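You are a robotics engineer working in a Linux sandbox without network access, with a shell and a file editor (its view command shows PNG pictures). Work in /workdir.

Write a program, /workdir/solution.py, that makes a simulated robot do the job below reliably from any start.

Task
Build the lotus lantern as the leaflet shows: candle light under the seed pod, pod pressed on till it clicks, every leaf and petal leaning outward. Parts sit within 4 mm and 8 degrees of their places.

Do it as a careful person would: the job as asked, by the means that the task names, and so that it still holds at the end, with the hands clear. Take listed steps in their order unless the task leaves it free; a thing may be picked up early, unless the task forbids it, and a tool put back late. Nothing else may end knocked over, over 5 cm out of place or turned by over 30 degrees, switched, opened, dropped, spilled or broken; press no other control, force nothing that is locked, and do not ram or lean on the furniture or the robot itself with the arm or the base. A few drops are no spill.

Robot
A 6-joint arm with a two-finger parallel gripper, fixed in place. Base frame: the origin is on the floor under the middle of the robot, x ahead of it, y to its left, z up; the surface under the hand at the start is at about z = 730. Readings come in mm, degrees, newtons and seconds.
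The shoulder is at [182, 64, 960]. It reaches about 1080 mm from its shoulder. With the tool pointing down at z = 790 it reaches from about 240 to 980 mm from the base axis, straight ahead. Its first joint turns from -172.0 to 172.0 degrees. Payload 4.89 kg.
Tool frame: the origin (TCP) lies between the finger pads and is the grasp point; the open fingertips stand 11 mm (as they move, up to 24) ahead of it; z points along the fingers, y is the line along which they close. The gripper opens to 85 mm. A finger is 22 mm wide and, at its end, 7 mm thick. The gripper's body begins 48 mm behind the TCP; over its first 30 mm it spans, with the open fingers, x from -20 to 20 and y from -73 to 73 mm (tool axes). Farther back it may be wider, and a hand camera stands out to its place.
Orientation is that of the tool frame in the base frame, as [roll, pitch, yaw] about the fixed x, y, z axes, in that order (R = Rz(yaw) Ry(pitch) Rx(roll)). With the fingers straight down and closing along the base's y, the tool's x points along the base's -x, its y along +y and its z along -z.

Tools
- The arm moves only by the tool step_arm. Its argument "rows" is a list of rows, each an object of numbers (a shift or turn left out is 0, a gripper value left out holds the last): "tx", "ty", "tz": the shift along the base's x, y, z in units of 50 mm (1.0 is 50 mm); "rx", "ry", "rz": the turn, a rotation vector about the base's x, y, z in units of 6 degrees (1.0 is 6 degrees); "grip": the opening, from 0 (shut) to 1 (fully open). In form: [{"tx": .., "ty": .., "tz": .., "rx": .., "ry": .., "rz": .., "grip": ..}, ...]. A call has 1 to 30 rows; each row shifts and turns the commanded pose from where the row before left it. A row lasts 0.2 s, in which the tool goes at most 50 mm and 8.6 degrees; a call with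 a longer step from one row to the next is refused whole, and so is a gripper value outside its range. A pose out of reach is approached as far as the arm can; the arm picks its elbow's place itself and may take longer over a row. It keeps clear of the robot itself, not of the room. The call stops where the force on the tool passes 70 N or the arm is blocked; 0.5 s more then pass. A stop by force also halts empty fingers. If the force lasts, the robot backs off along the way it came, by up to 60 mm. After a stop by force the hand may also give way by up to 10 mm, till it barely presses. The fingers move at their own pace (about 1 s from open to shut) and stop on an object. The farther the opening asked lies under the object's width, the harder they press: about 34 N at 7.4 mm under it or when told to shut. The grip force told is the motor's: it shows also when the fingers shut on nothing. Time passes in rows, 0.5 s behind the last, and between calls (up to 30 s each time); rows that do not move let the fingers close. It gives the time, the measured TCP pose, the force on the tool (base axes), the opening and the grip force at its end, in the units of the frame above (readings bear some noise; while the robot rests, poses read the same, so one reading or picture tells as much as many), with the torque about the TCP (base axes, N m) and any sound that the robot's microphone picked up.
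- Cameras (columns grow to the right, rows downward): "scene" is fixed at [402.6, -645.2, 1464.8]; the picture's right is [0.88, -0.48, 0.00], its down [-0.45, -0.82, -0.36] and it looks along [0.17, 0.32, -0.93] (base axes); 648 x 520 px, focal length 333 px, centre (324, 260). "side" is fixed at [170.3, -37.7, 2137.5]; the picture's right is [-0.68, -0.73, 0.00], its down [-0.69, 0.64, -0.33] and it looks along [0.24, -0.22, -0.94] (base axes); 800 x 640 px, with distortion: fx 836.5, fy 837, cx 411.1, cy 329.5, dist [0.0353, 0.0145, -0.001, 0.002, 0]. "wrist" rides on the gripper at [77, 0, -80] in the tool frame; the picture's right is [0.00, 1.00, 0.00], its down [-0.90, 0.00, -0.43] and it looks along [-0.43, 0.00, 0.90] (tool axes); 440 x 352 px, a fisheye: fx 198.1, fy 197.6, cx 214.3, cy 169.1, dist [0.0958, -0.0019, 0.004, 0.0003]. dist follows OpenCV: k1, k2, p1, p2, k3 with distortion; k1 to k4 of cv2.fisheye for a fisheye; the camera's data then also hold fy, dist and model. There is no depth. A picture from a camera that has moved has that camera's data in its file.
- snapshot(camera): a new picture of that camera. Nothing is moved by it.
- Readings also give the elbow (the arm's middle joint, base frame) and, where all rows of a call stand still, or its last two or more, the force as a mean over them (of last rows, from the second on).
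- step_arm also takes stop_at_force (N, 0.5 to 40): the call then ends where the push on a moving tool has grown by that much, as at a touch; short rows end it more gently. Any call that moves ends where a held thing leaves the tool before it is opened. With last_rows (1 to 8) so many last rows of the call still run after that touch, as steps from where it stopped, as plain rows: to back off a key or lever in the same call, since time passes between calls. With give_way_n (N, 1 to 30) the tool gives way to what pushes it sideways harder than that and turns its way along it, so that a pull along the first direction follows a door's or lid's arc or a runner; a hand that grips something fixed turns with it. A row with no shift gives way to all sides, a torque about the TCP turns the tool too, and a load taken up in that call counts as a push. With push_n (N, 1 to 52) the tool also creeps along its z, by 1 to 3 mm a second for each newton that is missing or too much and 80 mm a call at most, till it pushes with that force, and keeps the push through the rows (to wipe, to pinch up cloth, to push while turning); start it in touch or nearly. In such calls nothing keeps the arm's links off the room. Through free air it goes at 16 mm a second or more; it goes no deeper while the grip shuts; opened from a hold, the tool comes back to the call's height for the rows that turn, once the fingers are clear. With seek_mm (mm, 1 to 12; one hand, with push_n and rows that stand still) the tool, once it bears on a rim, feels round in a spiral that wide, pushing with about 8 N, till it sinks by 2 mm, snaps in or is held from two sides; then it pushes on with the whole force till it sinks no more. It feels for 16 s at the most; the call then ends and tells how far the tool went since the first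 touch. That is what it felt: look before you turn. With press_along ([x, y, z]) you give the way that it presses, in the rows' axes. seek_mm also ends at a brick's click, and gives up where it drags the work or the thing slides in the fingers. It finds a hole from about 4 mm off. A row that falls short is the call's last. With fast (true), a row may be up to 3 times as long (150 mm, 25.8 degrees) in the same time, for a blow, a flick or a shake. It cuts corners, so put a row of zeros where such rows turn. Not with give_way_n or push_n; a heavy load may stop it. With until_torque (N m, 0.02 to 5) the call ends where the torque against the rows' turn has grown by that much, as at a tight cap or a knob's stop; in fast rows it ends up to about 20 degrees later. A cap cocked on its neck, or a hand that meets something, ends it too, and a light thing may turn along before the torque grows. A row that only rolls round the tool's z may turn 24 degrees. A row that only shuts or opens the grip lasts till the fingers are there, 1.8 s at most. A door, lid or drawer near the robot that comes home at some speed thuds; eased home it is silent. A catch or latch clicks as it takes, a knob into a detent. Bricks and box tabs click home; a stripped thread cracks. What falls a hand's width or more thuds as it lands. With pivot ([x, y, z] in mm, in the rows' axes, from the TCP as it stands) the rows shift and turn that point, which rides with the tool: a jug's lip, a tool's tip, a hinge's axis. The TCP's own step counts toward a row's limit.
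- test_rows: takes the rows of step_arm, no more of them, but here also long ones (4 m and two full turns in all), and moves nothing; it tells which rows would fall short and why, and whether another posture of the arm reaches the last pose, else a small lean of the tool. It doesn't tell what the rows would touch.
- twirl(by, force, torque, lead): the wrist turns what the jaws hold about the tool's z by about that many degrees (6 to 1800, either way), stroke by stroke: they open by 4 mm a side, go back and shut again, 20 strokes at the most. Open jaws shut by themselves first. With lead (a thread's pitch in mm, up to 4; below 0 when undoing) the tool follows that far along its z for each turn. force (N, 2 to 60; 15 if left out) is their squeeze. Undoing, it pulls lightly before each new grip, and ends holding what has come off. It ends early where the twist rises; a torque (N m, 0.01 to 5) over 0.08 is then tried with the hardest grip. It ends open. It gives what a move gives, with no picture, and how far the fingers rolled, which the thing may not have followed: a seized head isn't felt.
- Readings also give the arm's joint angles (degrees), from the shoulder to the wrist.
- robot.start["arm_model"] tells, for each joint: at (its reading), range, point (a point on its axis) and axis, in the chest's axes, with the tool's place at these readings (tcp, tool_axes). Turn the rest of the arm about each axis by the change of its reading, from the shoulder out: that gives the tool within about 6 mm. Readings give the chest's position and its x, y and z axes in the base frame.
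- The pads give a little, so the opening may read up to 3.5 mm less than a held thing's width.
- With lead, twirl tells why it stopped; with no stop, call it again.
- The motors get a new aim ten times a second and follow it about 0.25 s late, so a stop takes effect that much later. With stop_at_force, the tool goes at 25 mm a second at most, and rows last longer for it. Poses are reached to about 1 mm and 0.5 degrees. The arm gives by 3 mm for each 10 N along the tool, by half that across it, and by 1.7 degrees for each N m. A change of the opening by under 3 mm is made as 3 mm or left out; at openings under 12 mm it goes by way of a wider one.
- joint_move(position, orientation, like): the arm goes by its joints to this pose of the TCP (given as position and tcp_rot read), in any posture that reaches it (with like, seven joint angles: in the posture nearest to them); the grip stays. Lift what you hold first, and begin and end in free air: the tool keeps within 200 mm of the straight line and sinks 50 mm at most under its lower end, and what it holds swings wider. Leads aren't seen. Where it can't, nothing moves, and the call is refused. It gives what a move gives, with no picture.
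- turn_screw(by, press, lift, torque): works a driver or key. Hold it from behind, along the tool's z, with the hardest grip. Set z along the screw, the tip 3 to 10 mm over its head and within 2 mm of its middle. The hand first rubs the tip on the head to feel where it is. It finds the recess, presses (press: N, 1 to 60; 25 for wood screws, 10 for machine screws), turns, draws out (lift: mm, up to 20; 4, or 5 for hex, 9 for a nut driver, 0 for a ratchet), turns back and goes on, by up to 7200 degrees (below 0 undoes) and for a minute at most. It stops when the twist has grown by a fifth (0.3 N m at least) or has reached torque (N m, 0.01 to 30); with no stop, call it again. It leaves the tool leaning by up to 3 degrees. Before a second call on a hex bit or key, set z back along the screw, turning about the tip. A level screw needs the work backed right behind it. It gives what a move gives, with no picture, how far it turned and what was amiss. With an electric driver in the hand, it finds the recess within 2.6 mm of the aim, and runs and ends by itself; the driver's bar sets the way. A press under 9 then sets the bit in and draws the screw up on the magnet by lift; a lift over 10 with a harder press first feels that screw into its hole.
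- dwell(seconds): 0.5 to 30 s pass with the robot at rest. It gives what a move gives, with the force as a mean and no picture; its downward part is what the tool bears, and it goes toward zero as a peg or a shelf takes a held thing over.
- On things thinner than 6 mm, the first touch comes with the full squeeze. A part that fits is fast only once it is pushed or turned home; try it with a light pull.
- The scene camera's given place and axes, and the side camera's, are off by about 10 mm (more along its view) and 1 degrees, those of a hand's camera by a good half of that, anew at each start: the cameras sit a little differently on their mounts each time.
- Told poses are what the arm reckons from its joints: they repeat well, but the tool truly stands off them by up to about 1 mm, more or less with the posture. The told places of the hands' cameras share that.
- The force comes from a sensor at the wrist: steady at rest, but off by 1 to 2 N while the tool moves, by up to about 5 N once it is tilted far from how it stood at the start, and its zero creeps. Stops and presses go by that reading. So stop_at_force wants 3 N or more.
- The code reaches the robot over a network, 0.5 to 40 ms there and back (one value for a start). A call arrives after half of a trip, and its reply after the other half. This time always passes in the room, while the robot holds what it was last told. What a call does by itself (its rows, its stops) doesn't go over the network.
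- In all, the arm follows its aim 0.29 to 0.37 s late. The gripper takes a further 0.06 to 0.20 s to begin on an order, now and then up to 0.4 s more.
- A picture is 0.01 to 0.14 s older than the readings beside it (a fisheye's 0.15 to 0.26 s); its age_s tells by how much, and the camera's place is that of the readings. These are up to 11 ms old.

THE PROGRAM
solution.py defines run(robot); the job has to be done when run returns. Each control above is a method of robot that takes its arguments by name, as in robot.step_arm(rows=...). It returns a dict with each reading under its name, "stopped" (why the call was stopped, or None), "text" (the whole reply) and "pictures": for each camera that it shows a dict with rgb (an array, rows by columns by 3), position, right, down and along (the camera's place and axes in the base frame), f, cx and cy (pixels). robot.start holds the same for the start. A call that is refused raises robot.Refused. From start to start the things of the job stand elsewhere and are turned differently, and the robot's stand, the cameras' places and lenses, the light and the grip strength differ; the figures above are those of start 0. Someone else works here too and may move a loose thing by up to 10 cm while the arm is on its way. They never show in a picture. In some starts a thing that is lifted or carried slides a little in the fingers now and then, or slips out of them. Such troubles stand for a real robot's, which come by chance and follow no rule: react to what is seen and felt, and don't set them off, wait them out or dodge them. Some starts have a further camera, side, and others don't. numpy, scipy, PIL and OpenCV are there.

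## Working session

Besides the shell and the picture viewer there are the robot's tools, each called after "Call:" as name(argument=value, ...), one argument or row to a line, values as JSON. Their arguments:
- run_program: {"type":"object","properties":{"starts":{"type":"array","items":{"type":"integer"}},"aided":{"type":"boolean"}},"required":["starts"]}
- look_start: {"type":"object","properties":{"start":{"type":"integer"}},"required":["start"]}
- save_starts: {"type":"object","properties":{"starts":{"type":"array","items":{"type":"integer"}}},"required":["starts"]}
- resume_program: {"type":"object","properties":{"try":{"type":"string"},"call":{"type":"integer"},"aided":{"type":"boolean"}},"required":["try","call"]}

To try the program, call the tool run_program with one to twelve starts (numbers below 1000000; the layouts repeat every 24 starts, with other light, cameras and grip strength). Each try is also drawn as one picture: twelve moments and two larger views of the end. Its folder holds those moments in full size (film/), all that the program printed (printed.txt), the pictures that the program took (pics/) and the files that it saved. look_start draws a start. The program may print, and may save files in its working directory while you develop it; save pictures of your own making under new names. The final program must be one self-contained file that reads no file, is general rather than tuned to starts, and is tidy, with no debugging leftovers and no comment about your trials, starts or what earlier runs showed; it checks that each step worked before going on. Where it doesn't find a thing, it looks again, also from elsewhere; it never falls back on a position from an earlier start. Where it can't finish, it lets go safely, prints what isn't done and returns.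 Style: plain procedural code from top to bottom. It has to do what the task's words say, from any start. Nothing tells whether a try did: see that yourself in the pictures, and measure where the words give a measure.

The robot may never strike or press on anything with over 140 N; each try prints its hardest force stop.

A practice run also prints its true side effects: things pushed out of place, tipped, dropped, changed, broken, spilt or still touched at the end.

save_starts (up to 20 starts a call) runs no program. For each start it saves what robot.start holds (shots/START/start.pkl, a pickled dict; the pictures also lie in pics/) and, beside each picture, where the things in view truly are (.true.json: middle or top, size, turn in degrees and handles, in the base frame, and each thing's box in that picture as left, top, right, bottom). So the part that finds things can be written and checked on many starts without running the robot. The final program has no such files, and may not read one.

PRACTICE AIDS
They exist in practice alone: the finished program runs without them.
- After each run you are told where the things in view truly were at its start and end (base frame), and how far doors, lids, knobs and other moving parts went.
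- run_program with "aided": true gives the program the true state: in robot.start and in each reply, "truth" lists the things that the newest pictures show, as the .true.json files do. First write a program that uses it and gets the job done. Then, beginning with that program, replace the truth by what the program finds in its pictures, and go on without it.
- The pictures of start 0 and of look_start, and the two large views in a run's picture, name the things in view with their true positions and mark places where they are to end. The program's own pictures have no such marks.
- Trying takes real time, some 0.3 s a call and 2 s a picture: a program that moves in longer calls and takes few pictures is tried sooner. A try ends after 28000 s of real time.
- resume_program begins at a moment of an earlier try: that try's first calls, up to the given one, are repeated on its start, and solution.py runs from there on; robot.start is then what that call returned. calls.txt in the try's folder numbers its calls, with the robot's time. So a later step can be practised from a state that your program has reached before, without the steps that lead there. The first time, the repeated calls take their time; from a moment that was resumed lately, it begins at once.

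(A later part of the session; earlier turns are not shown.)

```bash
cd /workdir; wc -l src/*.py; cat src/h_work.py
```

```text
   127 src/a_geometry.py
   104 src/b_arm.py
   195 src/c_shapes.py
   162 src/d_vision.py
   349 src/e_find.py
   518 src/f_plan.py
   290 src/g_look.py
   454 src/h_work.py
  2199 total


# ---------------------------------------------------------------- handling parts

GUARD = 7.0  # a push that ends a careful move
SQUEEZE = 15.0  # how far under a part's width the fingers are told to shut
# Where to try, in turn, when a petal doesn't go in: outward and sideways.
SEARCH = ((0, 0), (2.2, 0), (-2.2, 0), (0, 2.2), (0, -2.2))


def holding(job):
    return job["width"] > job["opening"] + 2


def lower(job, goal, slow):
    """Moves to the goal, carefully for the last stretch. Tells whether it got there."""
    way = (job["aim"] - goal)[:3, 3]
    if np.linalg.norm(way) > slow and not move(job, shift(*slow * unit(way)) @ goal, 14):
        return False
    return move(job, goal, 2.5, stop_at_force=GUARD) or np.linalg.norm((job["tool"] - goal)[:3, 3]) < 2.5


def let_go(job, opening, way=UP):
    """Opens the fingers and draws them away from the part."""
    set_grip(job, opening)
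    job["load"], way = None, way_off(job["aim"], way)
    clear = shift(*20 * way) @ job["aim"]
    send(job, line(job["aim"], clear, 5) + line(clear, shift(*(HOVER - 20) * way) @ clear, 14), rest=2)


def approach(job, part, plan):
    """Brings the hand over a part and looks once more. Gives the tool's pose at the part, or None if that has gone."""
    way = UP if plan["purpose"] == "push" else way_off(plan["tool"], plan["way"])
    if not travel(job, shift(*HOVER * way) @ plan["tool"], plan["opening"]):
        return None
    seen = second_look(job, [look(job)], part, prior=np.diag([1.5, 1.5, 30, 30, 30, 1]))
    if seen["quality"] < 0.3:
        return plan["tool"] if seen["shown"] < 0.3 and part.get("merit", SURE) >= SURE else None
    return shift(*seen["centre"] - part["centre"]) @ plan["tool"]


def push(job, tool, path):
    """Sets the shut fingertips down beside a petal and moves them along a path, until they meet something heavier."""
    move(job, shift(z=14) @ tool, 14, rest=3)
    zero = job["force"]
    for height in (11, 8, 5.5, 3.5, 2, 1, 0):
        move(job, shift(z=height) @ tool, rest=2)
        load = job["force"][2] - zero[2]
        if load > 1.5:
            height += load / 3
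            break
    if height < 4:
        for last, stop in zip(path, path[1:]):
            move(job, shift(*stop + height * UP) @ tool, 6, rest=2)
            if np.linalg.norm((job["force"] - zero)[:2]) > 1.6:
                break
        move(job, shift(*last - stop) @ job["aim"])
    move(job, shift(z=HOVER) @ job["aim"], 10, rest=2)


def drag(job, tool, path):
    """Presses the shut fingertips lightly on a petal and draws it along a path, until it is held back."""
    move(job, shift(z=6) @ tool, 14, rest=4)
    zero, height, stops = job["force"], 1.0, list(path)
    while stops and height > -18 and move(job, shift(*stops[0] + height * UP) @ tool, 6, rest=2):
        force = job["force"] - zero
        if np.linalg.norm(force[:2]) > 5:
            break
        height += np.clip(force[2] / 5 - 0.8, -0.8, 2)
        if force[2] > 2:
            stops.pop(0)
    move(job, shift(z=HOVER) @ job["aim"], 10, rest=2)


def take(job, part, plan, tool):
    """Picks a part up. Tells whether the hand holds it well enough for the purpose."""
    fitting, way = plan["purpose"] == "fit", plan["way"]
    if lower(job, tool, 16):
        set_grip(job, plan["width"] - SQUEEZE)
        if holding(job) and abs(job["width"] - plan["width"]) < (3.5 if fitting else 8):
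            job["load"] = part["kind"], inverse(job["tool"]) @ tool @ plan["held"]
            free = move(job, shift(*18 * way) @ tool, 3, stop_at_force=GUARD + 3)
            if free and move(job, shift(*HOVER * way) @ tool, 14, rest=2):
                if holding(job) and (see_load(job, look(job)) > 0.4 or not fitting or part["kind"] not in RINGS):
                    job["parts"] = [other for other in job["parts"] if other is not part]
                    note_tall_things(job)
                    return True
            if holding(job):
                lower(job, shift(*2 * way) @ tool, 40)
    let_go(job, plan["opening"], way)
    return False


def choose_rest(job, part):
    """Where to lay the held part, and the opening to let it go: on a free spot of the bench, or else where it was."""
    for goals, extras in handy_poses(job, part):
        choice = choose_goal(job, goals, extras)
        if choice:
            return goals[choice[0]], choice[1]
    return part["pose"], job["width"] + 10


def put_down(job, part):
    """Lays the held part down. Where the arm doesn't get to the chosen spot, it tries another."""
    for _ in range(3):
        goal, opening = choose_rest(job, part)
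        there = travel(job, shift(z=HOVER) @ goal @ inverse(job["load"][1]))
        if there or not holding(job):
            break
        job["tried"].append(goal @ inverse(job["load"][1]))
    if holding(job):
        known, cloud = there and see_load(job, look(job), 0.15) > 0.4, SHAPES[part["kind"]]["cloud"]
        fingers = finger_ends(job["aim"], np.array(job["width"]))
        lowest = np.vstack([apply(job["aim"] @ job["load"][1], cloud), fingers])[:, 2].min()
        lower(job, shift(z=apply(goal, cloud)[:, 2].min() + 1.5 - lowest) @ job["aim"], 10 if known else np.inf)
    if holding(job):
        job["parts"].append(thing(part["kind"], job["tool"] @ job["load"][1]))
        note_tall_things(job)
    let_go(job, opening)


def seat_poses(job, kind):
    """The free places for a kind of part in the lantern: their numbers, their poses and their costs.

    The places in line with the arm are the hardest to get at, above all on its side. They cost least, to come first.
    """
    spins = [0] if kind in RINGS else range(0, 360, 30)
    free = [(number, spin) for number in free_seats(job, kind) for spin in spins]
    poses = np.reshape([job["base"] @ seat(kind, number) @ turn(z=spin) for number, spin in free], (-1, 4, 4))
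    toward = poses[:, :3, 0] @ unit((AXIS - job["base"][:3, 3]) * (1, 1, 0)) * (kind in RINGS)
    return [number for number, _ in free], poses, 3 - 2.5 * toward ** 4 - 0.5 * toward ** 3


def held_back(job, way, zero):
    """Whether something holds the part back when the hand takes it a little that way."""
    start = job["aim"]
    for step in np.arange(1.0, 4.6, 0.7):
        move(job, shift(*step * way) @ start, rest=2)
        if (zero - job["force"]) @ way > 1.2:
            return move(job, start)
    move(job, start)
    return False


def tap_around(job, zero):
    """Taps a round part on the rim that it rests on, in a widening spiral. Tells whether it sank in."""
    start = shift(z=(job["force"][2] - zero[2] - 5) / 3.3) @ job["aim"]
    for count in range(1, 50):
        spot = shift(*apply(turn(z=137.5 * count), (0.42 * np.sqrt(count), 0, 0))) @ start
        if not send(job, [shift(z=3.5) @ job["aim"], shift(z=3.5) @ spot, shift(z=2.5) @ spot, spot], rest=3):
            break
        if job["force"][2] - zero[2] < 1.5:
            return True
    return False


def press_home(job, kind, home):
    """Feels the held part down into its place, step by step. Tells whether it is all the way in."""
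    depth = DEPTHS[kind]
    move(job, shift(z=depth + 2.5) @ home, 4, rest=3)
    zero, height, aside, tapped = job["force"], depth + 2.0, np.zeros(2), False
    while True:
        left, force = job["tool"][2, 3] - home[2, 3], job["force"] - zero
        clicked = kind == "pod" and ("snap" in job["text"] or "click" in job["text"])
        at_mouth, on_the_way, at_bottom = (7, 30, 30) if kind == "pod" else (3, 12, 5)
        if kind not in RINGS and abs(left - depth) < 3 and force[2] > at_mouth and not tapped:
            tapped = True
            if not tap_around(job, zero):
                return False
            *aside, height = (job["aim"] - home)[:3, 3]
        elif clicked or force[2] > (at_mouth if left > depth - 4 else on_the_way if left > 1.5 else at_bottom):
            break
        if left < -7 or height < -25 or not holding(job):
            return False
        height -= 2.6 if 4 < left < depth - 4 and force[2] < 4 else 1.3
        aside = aside + 0.08 * np.clip(force[:2], -6, 6) * (np.abs(force[:2]) > 1.5)
        move(job, shift(*aside, height) @ home, rest=2)
    move(job, shift(z=max(force[2] - 2, 0) / 3.5) @ job["aim"])
    if clicked or left > 3.5 or kind == "candle":
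        return clicked or left < 3.5
    return held_back(job, UP if kind == "pod" else 0.5 * UP + (job["tool"] @ job["load"][1])[:3, 1], zero)


def tool_over(job, place, height):
    """The tool's pose that has the held part at a height over a place in the lantern."""
    return shift(z=height) @ job["base"] @ place @ inverse(job["load"][1])


def bring_over(job, kind):
    """Brings the held part over the best free place; chooses anew if it has slid in the fingers or the base has moved.

    Gives the place's number, its pose in the lantern and the opening to let go there, or None.
    """
    for attempt in range(4):
        numbers, goals, costs = seat_poses(job, kind)
        choice = choose_goal(job, goals, costs)
        if not choice:
            return None
        place = inverse(job["base"]) @ goals[choice[0]]
        if not travel(job, tool_over(job, place, HOVER)):
            break
        view = look(job)
        if see_load(job, view, 0.22) < 0.3 and kind in RINGS:
            break
        if not (track_base(job, [view]) or attempt or find_base_again(job)):
            break
        if apart(job["aim"], tool_over(job, place, HOVER)) < 14:
            return numbers[choice[0]], place, choice[1]
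    job["tried"].append(tool_over(job, place, 0))
    return None


def insert(job, kind, place):
    """Lowers the held part into its place, looking before each try. Tells whether it is home."""
    height = DEPTHS[kind] + 7
    for x, y in SEARCH if kind in RINGS else SEARCH[:1]:
        over = tool_over(job, place, height)
        if arm_room(job, over) < 0 or not move(job, over, 10, rest=2):
            break
        view = look(job)
        if kind in RINGS:
            see_load(job, view, 0.36 if kind == "white" else 0.15)
        track_base(job, [view])
        if apart(over, tool_over(job, place, height)) > 22:
            break
        if press_home(job, kind, tool_over(job, place @ shift(x, y), 0)):
            return True
        if not holding(job):
            break
        move(job, shift(z=over[2, 3] - job["aim"][2, 3]) @ job["aim"], 4)
    job["tried"].append(tool_over(job, place, 0))
    move(job, shift(z=40) @ job["aim"], 8)
    return False


def fit_load(job, part):
    """Puts the held part in a free place of the lantern, or else back on the bench. Tells whether it is in."""
    kind = part["kind"]
    number, place, opening = bring_over(job, kind) or (None, None, None)
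    if number is not None and insert(job, kind, place):
        let_go(job, opening)
        job["parts"] += lantern(job, [(kind, number)])
        note_tall_things(job)
        return True
    if holding(job):
        put_down(job, part)
    job["load"] = None
    return False


def check_lantern(job):
    """Looks the lantern over; parts seen not to be in their places count as loose. Tells whether all are right."""
    middle = job["base"][:3, 3] + 60 * UP
    views = look_around(job, middle, 5, 0.6, 230)
    if not track_base(job, views):
        find_base_again(job)
    parts, right = loose_parts(job), True
    for part in job["parts"]:
        if "seat" in part:
            seen = second_look(job, views, part, prior=np.diag([2, 2, 2, 1.5, 1.5, 1.5]))
            plain = seen["quality"] > (0.7 if part["kind"] == "candle" else 0.3)
            if seen["shown"] < 0.35 or (plain and sits_right(job, seen, part["seat"])):
                parts.append(part)
            else:
                right = False
                if seen["quality"] > 0.3:
                    parts.append(seen)
    job["parts"] = parts
    if not right or len(parts) < sum(COUNTS.values()):
        update_parts(job, views, middle, (240, 240))
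    return right


# ---------------------------------------------------------------- the job

PATIENCE = 100  # how often parts may be handled without ending in the lantern


def in_the_way(job, part):
    """Whether a loose part lies where the finished lantern would cover it or make it hard to get at."""
    if "in the way" not in part:
        away = level_distance(part["cloud"], job["base"][:3, 3]).min()
        part["in the way"] = away < 135 or np.linalg.norm(part["centre"] - AXIS) > 1020
        if 135 <= away < 230:
            finished = lantern(job, [(kind, number) for kind in RINGS for number in range(COUNTS[kind])])
            plan = choose_carry(job, part, fixed_things(job) + finished)
            part["in the way"] = not plan or plan["cost"] > 5
    return part["in the way"]


def choose_hold(job, part, its_turn):
    """The way to take a part: to fit it straight away if that goes well enough, else to lay it ready. Or None."""
    around, (_, goals, costs) = everything(job, part), seat_poses(job, part["kind"])
    direct = its_turn and next(ways_out(job, part, around), None) is UP
    fit = choose_grip(job, part, "fit", goals, around, UP, costs) if direct else None
    if fit and fit["cost"] < EASY:
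        return fit
    carry = choose_carry(job, part, around)
    return fit if fit and (not carry or fit["cost"] < max(carry["cost"] + 4, EASY + 1.5)) else carry


def neighbours(job, part, lifted):
    """The parts that lie close to a part or hinder its best grip: loose ones, and seated ones of the lifted kinds."""
    alone = dict(job, parts=[each for each in job["parts"] if "seat" in each and each["kind"] not in lifted])
    note_tall_things(alone)
    plan, found = choose_carry(alone, part, everything(alone, part)), []
    for other in job["parts"]:
        if other is part or ("seat" in other and other["kind"] not in lifted):
            continue
        room = spacing(part, other) - (8 if "seat" in other else 25)
        if plan:
            alone["tall"] = cKDTree(other["cloud"] * (other["cloud"][:, 2:] > TABLE + 25))
            room = min(room, hand_gap(plan["tool"], plan["opening"], other["cloud"]), arm_room(alone, plan["tool"]))
        if room < ROOM or covered(part["cloud"], [other], UP):
            found.append(other)
    return sorted(found, key=lambda other: "seat" in other)


def with_neighbours(job, group, lifted):
    """The parts of a group, and after them their neighbours."""
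    yield from group
    known = [id(part) for part in group]
    for other in (other for part in group for other in neighbours(job, part, lifted)):
        if id(other) not in known:
            known.append(id(other))
            yield other


def make_do(job, tasks):
    """The best task when none is easy: a push that helps, else the least poor grip, else any push. Or None."""
    poor, pushes = [task for task in tasks if task[1]], []
    for part, _ in tasks:
        plan = choose_push(job, part, everything(job, part))
        if plan and plan["gain"] > 0.3:
            return part, plan
        if plan:
            pushes.append((part, plan))
    if poor:
        return min(poor, key=lambda task: task[1]["cost"])
    return max(pushes, key=lambda task: task[1]["gain"], default=None)


def open_lantern(job, point):
    """The petal to take out to get at a point, with its plan: one of the ring fitted last, near the point. Or None."""
    petals = sorted(seated_petals(job), key=lambda part: np.linalg.norm(part["centre"] - point))
    for part in sorted(petals, key=lambda part: RINGS[part["kind"]][1]):
        plan = choose_carry(job, part, everything(job, part))
        if plan and plan["cost"] < 2 * EASY:
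            return part, plan
    return None


def next_task(job, kind):
    """The part to handle next and the plan for it, or None: first what is in the way, then the step's own parts.

    Where none of them is easy to take, their neighbours are cleared away. What is caught in the lantern is dug out.
    """
    loose = sorted(loose_parts(job), key=lambda part: np.linalg.norm(part["centre"] - job["focus"]))
    clutter = [part for part in loose if kind in RINGS and in_the_way(job, part)]
    clutter += [part for part in seated_petals(job) if kind in RINGS and RINGS[part["kind"]][1] < RINGS[kind][1]]
    for group in (clutter, [part for part in loose if part["kind"] == kind]):
        tasks = []
        for part in with_neighbours(job, group, [kind] if group is clutter else []):
            its_turn = part["kind"] == kind and (group is not clutter or all(other is part for other in clutter))
            plan = choose_hold(job, part, its_turn)
            if plan and plan["cost"] < EASY + 1 + (plan["purpose"] == "fit") + 0.7 * job["pushes"]:
                return part, plan
            tasks.append((part, plan))
        task = make_do(job, tasks)
        if group is clutter and seated_petals(job) and (not task or job["misses"] >= 3):
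            caught = [part for part in group if any("seat" in other for other in neighbours(job, part, RINGS))]
            task = caught and open_lantern(job, caught[0]["centre"]) or task
        if task and (group is not clutter or task[1]["purpose"] != "push" or job["pushes"] < 8):
            return task
        for part in group:
            part["in the way"] = False
    return None


def do_task(job, part, plan):
    """Carries a plan out and leaves the hand empty; unless the part went into the lantern, looks where it ended."""
    centre, pushing = SHAPES[part["kind"]]["centre"], plan["purpose"] == "push"
    tool, place = approach(job, part, plan), part["centre"]
    taken = tool is not None and not pushing and take(job, part, plan, tool)
    job["pushes"] = job["pushes"] + 1 if pushing else 0
    job["misses"] = 0 if taken and "seat" not in part else job["misses"] + 1
    if tool is not None and pushing:
        (drag if plan["on top"] else push)(job, tool, plan["path"])
        job["tried"].append(part["pose"])
        place = apply(plan["end"], centre)
    elif taken:
        if plan["purpose"] == "carry":
            put_down(job, part)
        elif fit_load(job, part):
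            return
        place = apply(job["tool"] @ plan["held"], centre)
        place[2] = TABLE + (60 if level_distance(place, job["base"][:3, 3]) < 120 else 10)
    job["tried"].append(plan["tool"])
    inspect(job, place)
    if (taken and plan["purpose"] == "fit") or "seat" in part or on_lantern(job, part):
        check_lantern(job)


def search_lantern(job, point):
    """Takes petals out of the lantern until a part shows that was lost near a point. Tells whether it did."""
    count = len(job["parts"])
    while len(job["parts"]) <= count and len(job["tried"]) < PATIENCE and (task := open_lantern(job, point)):
        do_task(job, *task)
        if len(job["parts"]) > count:
            inspect(job, min(job["parts"], key=lambda part: part.get("merit", np.inf))["centre"])
    return len(job["parts"]) > count


def build(job):
    """Works through the leaflet's steps, checking the lantern after each. Tells whether it is finished."""
    checked, surveys, total = [], 0, sum(COUNTS.values())
    expected, lost = total, None
    for _ in range(300):
        checked = [kind for kind in checked if not free_seats(job, kind)]
        kind = next((kind for kind in COUNTS if kind not in checked), None)
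        if kind is None or len(job["tried"]) > PATIENCE or surveys > 9:
            return kind is None
        if not free_seats(job, kind):
            if check_lantern(job):
                checked.append(kind)
            continue
        task, lost = (next_task(job, kind), lost) if len(job["parts"]) >= expected else (None, job["focus"])
        if task is None:
            surveys += 1
            survey(job, 60 * (surveys % 3))
            if len(job["parts"]) == expected < total and lost is not None and not search_lantern(job, lost):
                lost = None
        expected = len(job["parts"])
        if task and job["fresh"] and np.linalg.norm(task[0]["centre"] - job["focus"]) < 60:
            job["fresh"] = False
            do_task(job, *task)
        elif task:
            inspect(job, task[0]["centre"])
    return False


def run(robot):
    job = {"robot": robot, "load": None, "fixtures": [], "parts": [], "tried": [], "pushes": 0, "misses": 0,
           "fresh": False, "opening": 85.0, "floor": HIGH_FLOOR, "tall": cKDTree(np.zeros((1, 3)))}
    take_reading(job, robot.start)
    job["aim"], job["focus"] = job["tool"], job["tool"][:3, 3]
    job["eye"] = inverse(job["tool"]) @ make_view(robot.start["pictures"]["wrist"])["pose"]
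    if not get_bearings(job):
        print("Not done: nothing is fitted, as the lantern's base or its leaflet wasn't found.")
    elif build(job):
        print("The lantern is built.")
    else:
        missing = [f"{len(free_seats(job, kind))} {kind}" for kind in COUNTS if free_seats(job, kind)]
        print("Not done. Parts still to be fitted:", ", ".join(missing) or "none, but the last check is missing")
```

```bash
cd /workdir; cat src/f_plan.py
```

```text
# ---------------------------------------------------------------- keeping clear

CAMERA_BALLS = np.array([(82.0, 0.0, -92.0), (50.0, 0.0, -105.0)])
ROOM = 4.0  # the least angle to keep from a joint's limit
TIGHT = 0.8  # the least room for the fingers
PLAY = 0.5  # how much less will do where a part is set down
HOVER = 55.0  # how far over its goal the hand stops to look
MOST_LEAN = 78.0  # of the hand, from straight down


def hand_gap(tool, width, cloud):
    """How near the hand comes to the points; its upper parts are taken as a little larger than they are."""
    points = (cloud - tool[:3, 3]) @ tool[:3, :3]
    points = points[(points[:, 2] < finger_tip(width) + 15) & (np.abs(points[:, 1]) < 90)]
    least = min(np.linalg.norm(points - ball, axis=1).min(initial=49) - 34 for ball in CAMERA_BALLS)
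    across, flat = np.abs(points[:, 0]), np.c_[np.abs(points[:, 1]), points[:, 2]]
    for (half, outline), extra in zip(hand_pieces(width), (0, 0, 0, 1.5, 0, 3)):
        near = (across < half + 15) & (np.abs(flat - outline.mean(0)) < np.ptp(outline, axis=0) / 2 + 18).all(1)
        if near.any():
            normals = unit(np.roll(outline, -1, 0) - outline)[:, ::-1] * (-1, 1)
            beside = (flat[near] @ normals.T - (outline * normals).sum(1)).max(1)
            least = min(least, np.maximum(beside, across[near] - half).min() - extra)
    return least


def finger_ends(tools, widths):
    """Points on the ends of both fingers, for each tool pose with its opening."""
    spots = grid([-11, 0, 11], [0, 7], [0]) + np.stack([0 * widths, widths / 2, finger_tip(widths)], -1)[..., None, :]
    return apply_all(tools, np.concatenate([spots, spots * (1, -1, 1)], -2))


def body_height(tools):
    """How high the hand's body and camera are above the bench."""
    body = np.vstack([grid([-38, 38], [-42, 42], [-63]), grid([-14, 14], [-65, 65], [-28])])
    camera = apply_all(tools, CAMERA_BALLS)[..., 2].min(-1) - 32
    return np.minimum(apply_all(tools, body)[..., 2].min(-1), camera) - TABLE


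def arm_room(job, tools):
    """The arm's room at tool poses: to its joints' limits in degrees, or to the bench and tall things in mm."""
    _, room, bends = posture(tools)
    links = np.concatenate([bends, apply_all(tools, np.array([(0.0, 0.0, -170.0)]))], -2)
    spots = np.concatenate([links[..., 1:, :] - share * np.diff(links, axis=-2) for share in (0, .2, .5)], -2)
    away = np.minimum(job["tall"].query(spots, distance_upper_bound=110)[0], spots[..., 2] - TABLE - 25)
    return np.minimum(room, away.min(-1) - 68)


def way_off(tools, way):
    """The way nearest to a given one that keeps a part in the middle between the open fingers."""
    across = tools[..., :3, 1]
    return np.linalg.norm(way) * unit(way - (across @ way)[..., None] * across)


def reach_room(job, tools):
    """The arm's room at tool poses that it comes to and leaves from above, with and without a part."""
    hovers = np.array([shift(z=HOVER) @ tools, tools])
    hovers[1, ..., :3, 3] += HOVER * way_off(tools, UP)
    return np.minimum(arm_room(job, tools), posture(hovers)[1].min(0) + ROOM - 2)


def fixed_things(job):
    return job["fixtures"] + [thing("base", job["base"])]


def everything(job, but=None):
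    return fixed_things(job) + [part for part in job["parts"] if part is not but]


def loose_parts(job):
    return [part for part in job["parts"] if "seat" not in part]


def seated_petals(job):
    return [part for part in job["parts"] if "seat" in part and part["kind"] in RINGS]


def spacing(part, other):
    return other["tree"].query(part["cloud"][::3])[0].min()


def on_lantern(job, part):
    return any(spacing(part, other) < 6 for other in seated_petals(job))


def note_tall_things(job):
    """What the arm has to pass over or round. The other kit's place, beyond its stand, counts as taken."""
    clouds = [each["cloud"][::5] for each in everything(job)]
    for stand in job["fixtures"][2:3]:
        side = np.sign(apply(inverse(job["bench"]), stand["centre"])[1])
        clouds.append(apply(stand["pose"], block((-200, 80, 0), (200, 400, 240), 20.0) * (1, side, 1)))
    cloud = np.vstack(clouds)
    job["tall"] = cKDTree(cloud[cloud[:, 2] > TABLE + 25])


def cloud_near(things, point, reach):
    cloud = np.vstack([each["cloud"] for each in things] + [np.zeros((0, 3))])
    away = np.linalg.norm(cloud - point, axis=1)
    return cloud[(away < reach) & ((away < 110) | (cloud[:, 2] > TABLE + 20))]


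def lantern(job, places):
    """Parts as they sit in the lantern, for (kind, number) of their places."""
    return [thing(kind, job["base"] @ seat(kind, number) @ turn(y=SAG * (kind in RINGS)), seat=number)
            for kind, number in places]


def covered(cloud, things, way):
    """Whether a part's points would meet one of the things if they were moved that way."""
    flat = np.eye(3) - np.outer(way, way) / (way @ way)
    tree = cKDTree(cloud @ flat)
    for other in things:
        away, nearest = tree.query(other["cloud"] @ flat, distance_upper_bound=2.0)
        ahead = (other["cloud"][np.isfinite(away)] - cloud[nearest[np.isfinite(away)]]) @ unit(way)
        if np.sum((ahead > 1) & (ahead < 130)) > max(4, 0.5 * len(ahead)):
            return True
    return False


def ways_out(job, part, around):
    """The free ways to lift a part off: straight up and, on or under the lantern's petals, slanting outward."""
    others, cloud = [each for each in around if each["kind"] in COUNTS], part["cloud"]
    offset = (part["centre"] - job["base"][:3, 3]) * (1, 1, 0)
    if not covered(cloud, [each for each in others if "seat" in each or "seat" not in part], UP):
        yield UP
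    if "seat" not in part and np.linalg.norm(offset) < 200 and seated_petals(job):
        for out, up in ((0.5, 1.0), (1.1, 0.9), (1.4, 0.5), (1.5, 0.2)):
            for swerve in (0, -40, 40):
                way = out * apply(turn(z=swerve), unit(offset)) + up * UP
                if not covered(cloud + UP, around, way) and not covered(cloud + HOVER * way, others, UP):
                    yield way


# ---------------------------------------------------------------- choosing a grip

EASY = 6.0  # the most that a grip may cost to be taken without more ado


def grip_family(outline, frame, flaw, rolls, offsets, depths):
    """Ways to close on an outline about along a frame's y: tool poses in the part's frame, widths, and their costs."""
    tilt, side, roll, offset, depth = grid(np.arange(-172, 181, 8), [0, 180], rolls, offsets, depths).T
    tools = frame @ turns("y", 180 - tilt) @ turns("x", roll) @ turns("z", side)
    spots = outline @ tools[:, :3, :3]
    touches = [np.einsum("nk,nki->ni", softmax(sign * spots[..., 1], axis=1), spots) for sign in (4, -4)]
    aside, across, ahead = np.abs(touches[0] - touches[1]).T / 2
    places = np.mean(touches, 0) + np.c_[offset, 0 * depth, ahead + depth - finger_tip(2 * across)]
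    tools[:, :3, 3] = np.einsum("nij,nj->ni", tools[:, :3, :3], places)
    margin, slant = 11 - np.abs(offset) - aside, np.degrees(np.arctan2(np.hypot(aside, ahead), across))
    poor = flaw - 0.6 + 6 / np.clip(margin - 1, 2, depth) + 3.5 / depth + 0.05 * np.abs(offset)
    poor = poor + slant ** 2 * across / 4000 + side / 450
    return [each[margin > 2.5] for each in (tools, 2 * across, poor)]


def possible_grips(kind):
    """Grips that are good for fitting a part, and all that will carry it.

    A petal is fitted rim to rim, where it is widest. It may also be carried askew, by its tab, or pinched flat.
    """
    shape, square, sides = SHAPES[kind], np.eye(4), grid([0], [-1, 1], [0])
    widest = shape["grip"] + shape["width"] / 2 * sides
    if kind not in RINGS:
        return dict.fromkeys(("fit", "carry"), grip_family(widest, square, 0, [0], [0, -5, 5], [6, 10, 15]))
    rim, normal, flat = shape["rim"][0], shape["blade"][:3, 0], turn(z=90)
    fits = grip_family(widest, square, 0, [0, -7, 7], [0, -2, 2, -4, 4, -5.5, 5.5, -7, 7], [2.5, 3.3, 4.2, 5.5, 7])
    families = [fits, grip_family(rim, square, 0.5, np.arange(-24, 25, 8), [0, -5, 5, -8, 8], [2.8, 5])]
    families += [grip_family(rim, turn(*sign * angle * normal), 0.7, np.arange(-16, 17, 8), [0, -3, 3, -6, 6], [3, 6])
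                 for angle in ((12, 24, 36, 48) if kind == "green" else (9, 18)) for sign in (-1, 1)]
    families += [grip_family(z * UP + TAB[1] * sides, square, 0.5, np.arange(-30, 31, 15), [0], [2.5, 4, 6])
                 for z in (1, 7, 13)]
    pinches = [(point + normal, shape["blade"] @ flat) for point in widest - 4 * sides] + [(11 * UP, flat)]
    families += [grip_family(point + apply(frame, TAB[0] * sides), frame, 2, np.arange(-24, 25, 12), [0], [2.5, 6, 11])
                 for point, frame in pinches]
    return {"fit": fits, "carry": [np.concatenate(each) for each in zip(*families)]}


def leaning(tools):
    return np.degrees(np.arccos(np.clip(-tools[..., 2, 2], -1, 1)))


def over_bench(tools, widths):
    """Which of the tool poses point downward and keep the hand off the bench."""
    fit = leaning(tools) < MOST_LEAN
    fit[fit] = (finger_ends(tools[fit], widths[fit])[..., 2].min(-1) > TABLE) & (body_height(tools[fit]) > 4)
    return fit


def grip_costs(job, tools, widths, obstacles, beyond=np.inf):
    """How awkward tool poses are: infinite where the hand has no room, and at least beyond where the arm hasn't."""
    costs, widths = np.full(tools.shape[:-2], np.inf), np.broadcast_to(widths, tools.shape[:-2])
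    fit = over_bench(tools, widths)
    for spare, rise in ((1, 0), (2, 5), (2, 11), (10, 9)):
        ends = finger_ends(tools[fit], widths[fit] + spare) + rise * UP
        fit[fit] = np.isinf(obstacles.query(ends, distance_upper_bound=1.7)[0]).all(-1)
    for centres, radius in ((grid([0], [-52, 52], [-74]), 12), (np.array([(0, 0, -100), CAMERA_BALLS[0]]), 33)):
        fit[fit] = np.isinf(obstacles.query(apply_all(tools[fit], centres), distance_upper_bound=radius)[0]).all(-1)
    room = reach_room(job, tools[fit])
    strain = np.where(room > ROOM, 1.5 * ramp(room, 20, ROOM), beyond + (ROOM - room) / 8)
    costs[fit] = (leaning(tools[fit]) / 45) ** 3 + strain
    return costs


def hand_room(tool, width, own, around, way=UP):
    """The room for the hand to come, close on a part and lift it (or the reverse), and the best opening for that."""
    room = 5.0
    for rise in (0, 15, 35, 60):
        room = min(room, hand_gap(shift(*rise * way) @ tool, width, around))
        if room < TIGHT - PLAY:
            return room, None
    openings, off = width + np.array([3.5, 6.0, 10.0, 15.0]), way_off(tool, way)
    rooms = [min(hand_gap(tool, opening, around) + 1.2, 1.2 * hand_gap(tool, opening, own)) for opening in openings]
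    opening, room = openings[np.argmax(rooms)], min(room, max(rooms))
    for stop in [12 * off, 35 * off] + [HOVER * off + rise * UP for rise in (0, 25, 50) if way is not UP]:
        lifted = shift(*stop) @ tool
        room = min(room, hand_gap(lifted, opening, around) + 1.2, 1.2 * hand_gap(lifted, opening, own), 40 * off[2])
    return room, opening


def crowding(room):
    return np.where(room < TIGHT, np.inf, 5 * ramp(room, 5, TIGHT) ** 3)


def apart(tools, tool):
    """About how far the hand's parts lie from each other in two poses."""
    return np.linalg.norm((tools - tool)[..., :3, :] * (40, 40, 40, 1), axis=(-1, -2))


def tried_before(job, poses):
    """Extra costs for poses like those aimed at before without getting a part into the lantern."""
    return sum(3.5 * ramp(apart(poses, tried), 60, 10) for tried in job["tried"])


def choose_grip(job, part, purpose, goals, around, way, goal_costs=0.0):
    """The best grip to lift a part off that way that also lets it be set down at one of the goal poses, or None."""
    kind, poses = part["kind"], part["pose"][None]
    if not len(goals):
        return None
    if kind not in RINGS:
        spins = np.arange(0, 180, 15) if abs(poses[0, 2, 2]) > 0.95 else [heading(poses[0, 2])]
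        poses = level_poses(poses[0], [0], [0], spins)
    possible = over_bench(goals[0] @ GRIPS[kind][purpose][0], GRIPS[kind][purpose][1])
    grips, widths, poor = (each[possible] for each in GRIPS[kind][purpose])
    takes = poses[:, None] @ grips
    take_costs = grip_costs(job, takes, widths, tree_near(around, part["centre"], 160)) + poor
    usable = np.argsort(take_costs.min(0))[:min(1000, np.isfinite(take_costs).any(0).sum())]
    if not len(usable):
        return None
    grips, widths, tools = grips[usable], widths[usable], (takes[:, usable], goals[:, None] @ grips[usable])
    end_costs = grip_costs(job, tools[1], widths, tree_near(around, goals[0, :3, 3], 230))
    end_costs += np.reshape(goal_costs, (-1, 1))
    costs = take_costs[:, usable] + tried_before(job, tools[0]), end_costs + tried_before(job, tools[1])
    # The room at both ends is worked out only for the grips that still look best; it also tells about their neighbours.
    extras, openings, clouds = [np.zeros_like(cost) for cost in costs], ({}, {}), {}
    while len(openings[0]) + len(openings[1]) < 700:
        sums = costs[0] + extras[0], costs[1] + extras[1]
        totals = sums[0].min(0) + sums[1].min(0)
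        grip = totals.argmin()
        if np.isinf(totals[grip]):
            break
        ends = [(each[:, grip].argmin(), grip) for each in sums]
        if ends[0] in openings[0] and ends[1] in openings[1]:
            return {"tool": tools[0][ends[0]], "width": widths[grip], "opening": openings[0][ends[0]],
                    "held": inverse(grips[grip]), "purpose": purpose, "cost": sums[0][ends[0]], "way": way}
        end = int(ends[0] in openings[0])
        row, tool = ends[end][0], tools[end][ends[end]]
        if (end, row) not in clouds:
            own = apply((poses, goals)[end][row], SHAPES[kind]["cloud"])
            clouds[end, row] = own, cloud_near(around, tool[:3, 3], 210)
        room, openings[end][ends[end]] = hand_room(tool, widths[grip], *clouds[end, row], UP if end else way)
        unlike = apart(tools[end][row], tool) + np.abs(widths - widths[grip])
        similar = crowding(max(room + PLAY * end, -1.2) + 0.3 * unlike)
        similar[[other for at, other in openings[end] if at == row and other != grip]] = 0
        extras[end][row] = np.maximum(extras[end][row], similar)
    return None


def choose_goal(job, goals, extras=0.0):
    """The goal pose at which the part in the hand is best set down, with the opening to let it go, or None."""
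    kind, held = job["load"]
    tools, around, best = goals @ inverse(held), everything(job), (np.inf, None)
    room = reach_room(job, tools)
    costs = extras + np.where((room > ROOM - 2) & (body_height(tools) > 0), 1.5 * ramp(room, 20, ROOM), np.inf)
    costs += np.linalg.norm(goals[:, :3, 3] - job["tool"][:3, 3], axis=1) / 150 + tried_before(job, tools)
    costs += np.abs(posture(tools)[0][:, 5] - posture(job["tool"])[0][5]) / 400
    for number in np.argsort(costs):
        if costs[number] < best[0]:
            clouds = apply(goals[number], SHAPES[kind]["cloud"]), cloud_near(around, tools[number, :3, 3], 210)
            room, opening = hand_room(tools[number], job["width"], *clouds)
            if costs[number] + crowding(room + 1.2) < best[0]:
                best = costs[number] + crowding(room + 1.2), (number, opening or job["width"] + 3.5)
    return best[1]


def bare_places(job, part, count):
    """Free spots on the bench near a part, well within reach and away from the lantern, the other kit and the wall."""
    cells = job["bare"].data[::3]
    cells = cells[job["bare"].query_ball_point(cells, 70, return_length=True) > 150]
    cells = cells[job["table"].find_simplex((cells[:, None] + circle(65, 0, 12))[..., :2]).min(1) >= 0]
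    others = cKDTree(np.vstack([each["cloud"][::3, :2] for each in everything(job, part)]))
    room = others.query(cells[:, :2])[0]
    costs = np.linalg.norm(cells - part["centre"], axis=1)
    costs += 12 * np.maximum(85 - room, 0)
    costs += np.interp(level_distance(cells, AXIS), [200, 320, 440, 740, 900, 1200], [3000, 600, 0, 0, 900, 9000])
    costs[(room < 60) | (np.linalg.norm(cells - job["base"][:3, 3], axis=1) < 230)] = np.inf
    for fixture, berth in zip(job["fixtures"][2:4], (130, 200)):
        costs[np.isfinite(fixture["tree"].query(cells, distance_upper_bound=berth)[0])] = np.inf
    places, most = [], costs.min(initial=np.inf) + 700
    while len(places) < count and (costs < most).any():
        places.append(np.r_[cells[costs.argmin(), :2], TABLE])
        costs[np.linalg.norm(cells - places[-1], axis=1) < 80] = np.inf
    return places


def resting_poses(kind, places, attitude):
    """Poses in which a part touches the bench at the places, turned every way."""
    shape = SHAPES[kind]
    lowest = apply(attitude, shape["cloud"])[:, 2].min()
    attitude = shift(*-apply(attitude, shape["centre"])[:2], -lowest) @ attitude
    frames = [shift(*place) @ turns("z", np.arange(0, 360, 30)) for place in places]
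    return np.reshape(frames, (-1, 4, 4)) @ attitude


def handy_poses(job, part):
    """Ways to lay a part on the bare bench, the best first: each has poses, and how unhandy they are for the next grip.

    A petal that lies overturned or on edge can't be laid flat at once; it is stood up so that it tips the right way.
    """
    kind, shape = part["kind"], SHAPES[part["kind"]]
    if kind not in RINGS:
        attitudes = [(shape["rest"], [0]), (turn(y=88), [-45])]
    elif part["pose"][2, :3] @ shape["rest"][2, :3] > 0.2:
        attitudes = [(shape["rest"], [12, 38]), (turn(y=-30) @ shape["rest"], [])]
    else:
        attitudes = [(turn(y=tip) @ shape["rest"], []) for tip in (0, -35, 35, -52, 52, -66, 66)]
        attitudes.append((shape["overturned"], [60, 75]))
    if kind in RINGS and abs(part["pose"][2, 1]) > 0.4:
        attitudes.insert(1, (turn(x=np.copysign(52, part["pose"][2, 1])) @ shape["rest"], []))
    places, ways = bare_places(job, part, 4), []
    for attitude, tilts in attitudes:
        poses = resting_poses(kind, places, attitude)
        extras = 5 * ramp(apart(poses, part["pose"]), 100, 30)
        for side, tilt in enumerate(tilts):
            grip = shift(*shape["grip"]) @ turn(y=180 - tilt) @ turn(z=180 * side) @ shift(z=-18)
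            extras += 3 * (reach_room(job, poses @ grip) < ROOM + 1)
        ways.append((poses, extras))
    return ways


def choose_carry(job, part, around):
    """The best way to take a part and lay it down handier, or None."""
    best, handy = None, handy_poses(job, part)
    for way in ways_out(job, part, around):
        for goals, _ in handy:
            plan = choose_grip(job, part, "carry", goals, around, way)
            if plan and (not best or plan["cost"] < best["cost"] - 1):
                best = plan
            if best and best["cost"] < EASY:
                return best
    return best


# ---------------------------------------------------------------- pushing a petal free

FARTHEST = 1070.0  # nothing is pushed farther from the arm's axes than this


def room_maps(cloud, corner, heights):
    """For each height, a map in mm from a corner: how far each spot is from what stands there; below zero inside it."""
    maps = []
    for height in heights:
        free = np.ones((600, 600), np.uint8)
        free[tuple(np.round(cloud - corner)[np.abs(cloud[:, 2] - height - 9) < 7, :2].astype(int).T)] = 0
        free = cv2.morphologyEx(free, cv2.MORPH_OPEN, np.ones((9, 9)))
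        maps.append(cv2.distanceTransform(free, cv2.DIST_L2, 5) - cv2.distanceTransform(1 - free, cv2.DIST_L2, 5))
    return np.array(maps)


def ways_to_push(part):
    """Points on a lying petal's edge, level ways to push there, and their risks.

    A slanted push may slip, and then drives the petal square to its edge; far out, that must not be away from the arm.
    """
    shape, pose, away = SHAPES[part["kind"]], part["pose"], part["centre"] - AXIS
    points, _, outward = np.hstack([shape["rim"][:, 2::4], shape["tab"][:, [1, 4, 7, 10, 13]] * (-1, 1, 1)])
    points, outward = np.vstack([points, shape["rim"][0, -1] * (1, 0, 1)]), np.vstack([outward, shape["rib"][1, -1]])
    pushes = []
    for point, out in zip(np.maximum(apply(pose, points), (-np.inf, -np.inf, TABLE + 3)), outward):
        square = unit(-pose[:3, :3] @ out * (1, 1, 0))
        risk = 6 * ramp(np.linalg.norm(away), 1000, 1080) * max(square @ unit(away) + 0.4, 0)
        pushes += [(point, apply(turn(z=slant), square), risk + abs(slant) / 30, "push")
                   for slant in (0, -20, 20) + (-40, 40) * bool(out[2] < -0.99)]
    return pushes


def ways_to_drag(part):
    """Points in the hollow of a petal that lies flat, and ways to drag it by them. Downhill the fingers would slip."""
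    shape, pose = SHAPES[part["kind"]], part["pose"]
    if pose[2, :3] @ shape["rest"][2, :3] < 0.985 or part["cloud"][:, 2].min() > TABLE + 3:
        return []
    points, tangents, _ = shape["rib"][:, [1, 2, 4, 6]]
    return [(point, way, 0.0, "drag") for point, along in zip(apply(pose, points), tangents @ pose[:3, :3].T)
            for way in circle(1, 0, 16) if (way @ along) * along[2] > 0.4 * abs(along[2]) - 0.04]


def push_courses(job, part, cloud):
    """How a lying petal goes when pushed or dragged, sliding along what it meets.

    Gives for each course the point touched, the petal's motions by 5 mm, the risk, and which of the two it is.
    """
    shape, pose = SHAPES[part["kind"]], part["pose"]
    points, ways, risks, sorts = map(np.array, zip(*ways_to_push(part) + ways_to_drag(part)))
    middle, outline = apply(pose, 0.7 * shape["centre"]), apply(pose, np.vstack([shape["rim"][0], shape["tab"][0]]))
    heights, levels = np.unique(3 * np.round(outline[:, 2] / 3), return_inverse=True)
    maps = room_maps(cloud, middle - 300, heights)

    def room(frames):
        x, y, _ = np.moveaxis(np.round(apply_all(frames, outline - middle) - middle + 300).astype(int), -1, 0)
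        return maps[levels, x, y]

    spins = np.cross(points - middle, ways) * np.outer(sorts == "push", UP) / 33 ** 2
    speeds = np.linalg.norm(ways + np.cross(spins, points - middle), axis=1, keepdims=True)
    aside, twist = grid(np.arange(-4, 5), np.arange(-8, 9, 2)).T
    steps = [motions(step + np.c_[np.outer(aside, np.cross(UP, way)), np.outer(twist, UP)])
             for step, way in zip(5 * np.c_[ways, np.degrees(spins)] / speeds, ways)]
    frames, going, courses = [np.array([shift(*middle)] * len(ways))], True, []
    base, berth = job["base"][:3, 3], 190 if seated_petals(job) else 0
    for count in range(1, 19):
        trials = frames[-1][:, None] @ np.array(steps)
        squeeze = np.maximum(np.minimum(room(shift(*middle)), 0) - room(trials), 0).max(-1)
        best = np.arange(len(ways)), (3 * squeeze + np.hypot(aside, twist / 2)).argmin(1)
        frames.append(trials[best])
        risks += 0.04 + 0.04 * np.hypot(aside, twist / 2)[best[1]]
        going &= (squeeze[best] < 2.2) & (frames[-1][:, 0, 0] > 0.4)
        going &= job["table"].find_simplex(apply_all(frames[-1], outline - middle)[..., :2]).min(1) >= 0
        going &= np.linalg.norm(frames[-1][:, :3, 3] - AXIS, axis=1) < max(np.linalg.norm(middle - AXIS) + 4, FARTHEST)
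        going &= np.linalg.norm(frames[-1][:, :3, 3] - base, axis=1) > min(np.linalg.norm(middle - base) - 2, berth)
        if count in (2, 4, 7, 12, 18):
            moves = np.array(frames) @ shift(*-middle)
            courses += [(points[k], moves[:, k], risks[k], sorts[k]) for k in np.flatnonzero(going)]
    return courses


def grip_troubles(job, kind, poses, obstacles):
    """How hard a part would be to take in poses that differ by level motions: low where many good grips are open."""
    grips, widths, poor = GRIPS[kind]["carry"]
    some = np.random.default_rng(3).permutation(np.flatnonzero(over_bench(poses[0] @ grips, widths) & (poor < 5)))[:300]
    costs = poor[some] + [grip_costs(job, pose @ grips[some], widths[some] + 4, obstacles, 3.0) for pose in poses]
    places = apply_all(poses, SHAPES[kind]["centre"][None])[:, 0]
    tall = cKDTree(np.vstack([each["cloud"][::3, :2] for each in job["fixtures"][:4]]))
    return (2 * ramp(obstacles.query(places)[0], 65, 20) + 8 * ramp(tall.query(places[:, :2])[0], 120, 0)
            + 6 * ramp(np.linalg.norm(places - AXIS, axis=1), 850, 1150) - np.log(np.exp(-costs).sum(1) + 1e-5))


def fingertip_poses():
    """Poses of the shut hand, leaning and turned every way, with the lowest part of its fingertips at the origin."""
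    lean, toward, spin = grid([3, 16, 28, 38, 46, 54, 62], np.arange(0, 360, 20), np.arange(0, 360, 45)).T
    tools = turns("z", toward) @ turns("y", 180 + lean) @ turns("z", spin)
    ends = finger_ends(tools, np.zeros(len(tools)))
    lowest = ends[..., 2].min(1, keepdims=True)
    weights = np.exp((lowest - ends[..., 2]) / 3)
    tools[:, :3, 3] = -np.c_[np.einsum("nk,nki->ni", weights, ends[..., :2]) / weights.sum(1, keepdims=True), lowest]
    return tools


def push_start(job, part, sort, point, path, obstacles, cloud):
    """The best pose of the shut hand for pushing or dragging a part by a point along a path of shifts, and its cost."""
    depths, back = np.unique(np.minimum([3.0, 6.0, 12.0], point[2] - TABLE - 0.8)), -unit(path[1])
    if sort == "drag":
        depths, back = np.array([8.0]), UP
    tools = np.vstack([shift(*point - depth * UP) @ FINGERTIP_POSES for depth in depths])
    costs = sum(grip_costs(job, shift(*stop + 12 * back) @ tools, 0.0, obstacles) for stop in path[[0, -1]])
    costs += np.repeat(5 / depths, len(FINGERTIP_POSES)) + 0.5 * np.abs(tools[:, 2, 0] * tools[:, 2, 1])
    costs += tried_before(job, tools)
    for number in np.argsort(costs)[:min(40, np.isfinite(costs).sum())]:
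        starts = (shift(*away * back) @ tools[number] for away in range(5, 40, 3))
        tool = next((start for start in starts if hand_gap(start, 0.0, part["cloud"]) > 2.5), None)
        if (tool is not None and arm_room(job, tool) > ROOM - 2
                and all(hand_gap(shift(*stop) @ tool, 0.0, cloud) > 1.2 for stop in path)
                and all(hand_room(shift(*stop) @ tool, 0.0, cloud[:0], cloud)[1] for stop in path[[0, -1]])):
            return costs[number], tool
    return np.inf, None


def lifting_cost(job, part, around):
    """How poor the best grip is that lifts a part straight up."""
    free = next(ways_out(job, part, around), None) is UP
    plan = free and choose_grip(job, part, "carry", part["pose"][None], around, UP)
    return np.clip(plan["cost"] - 4, 0, 6) if plan else 7


def choose_push(job, part, around):
    """The best way to push or drag a lying petal to where it is easier to take, with what that gains. Or None."""
    kind = part["kind"]
    if kind not in RINGS or part["pose"][2, 2] > 0.95 or on_lantern(job, part):
        return None
    obstacles, cloud = tree_near(around, part["centre"], 210), cloud_near(around, part["centre"], 260)
    courses = push_courses(job, part, cloud)
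    ends = np.array([course[-1] @ part["pose"] for _, course, _, _ in courses] + [part["pose"]])
    troubles = grip_troubles(job, kind, ends, obstacles) + ([risk for _, _, risk, _ in courses] + [0])
    troubles[:-1] += (tried_before(job, ends) + 1.5 * ramp(apart(ends, part["pose"]), 50, 10))[:-1]
    present, best, looked = troubles[-1] + lifting_cost(job, part, around), None, 0
    for number in np.argsort(troubles[:-1]):
        if looked >= 25 or present - troubles[number] < (best["gain"] + 0.3 if best else -6):
            break
        point, course, _, sort = courses[number]
        path = apply_all(course, point[None])[:, 0] - point
        cost, tool = push_start(job, part, sort, point, path, obstacles, cloud)
        if tool is not None:
            looked += 1
            gain = present - troubles[number] - cost / 2 - lifting_cost(job, thing(kind, ends[number]), around)
            if not best or gain > best["gain"]:
                best = {"purpose": "push", "tool": tool, "opening": 0.0, "path": path + 3 * unit(path[1]),
                        "on top": sort == "drag", "end": ends[number], "gain": gain}
    return best


FINGERTIP_POSES = fingertip_poses()
GRIPS = {kind: possible_grips(kind) for kind in COUNTS}
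```

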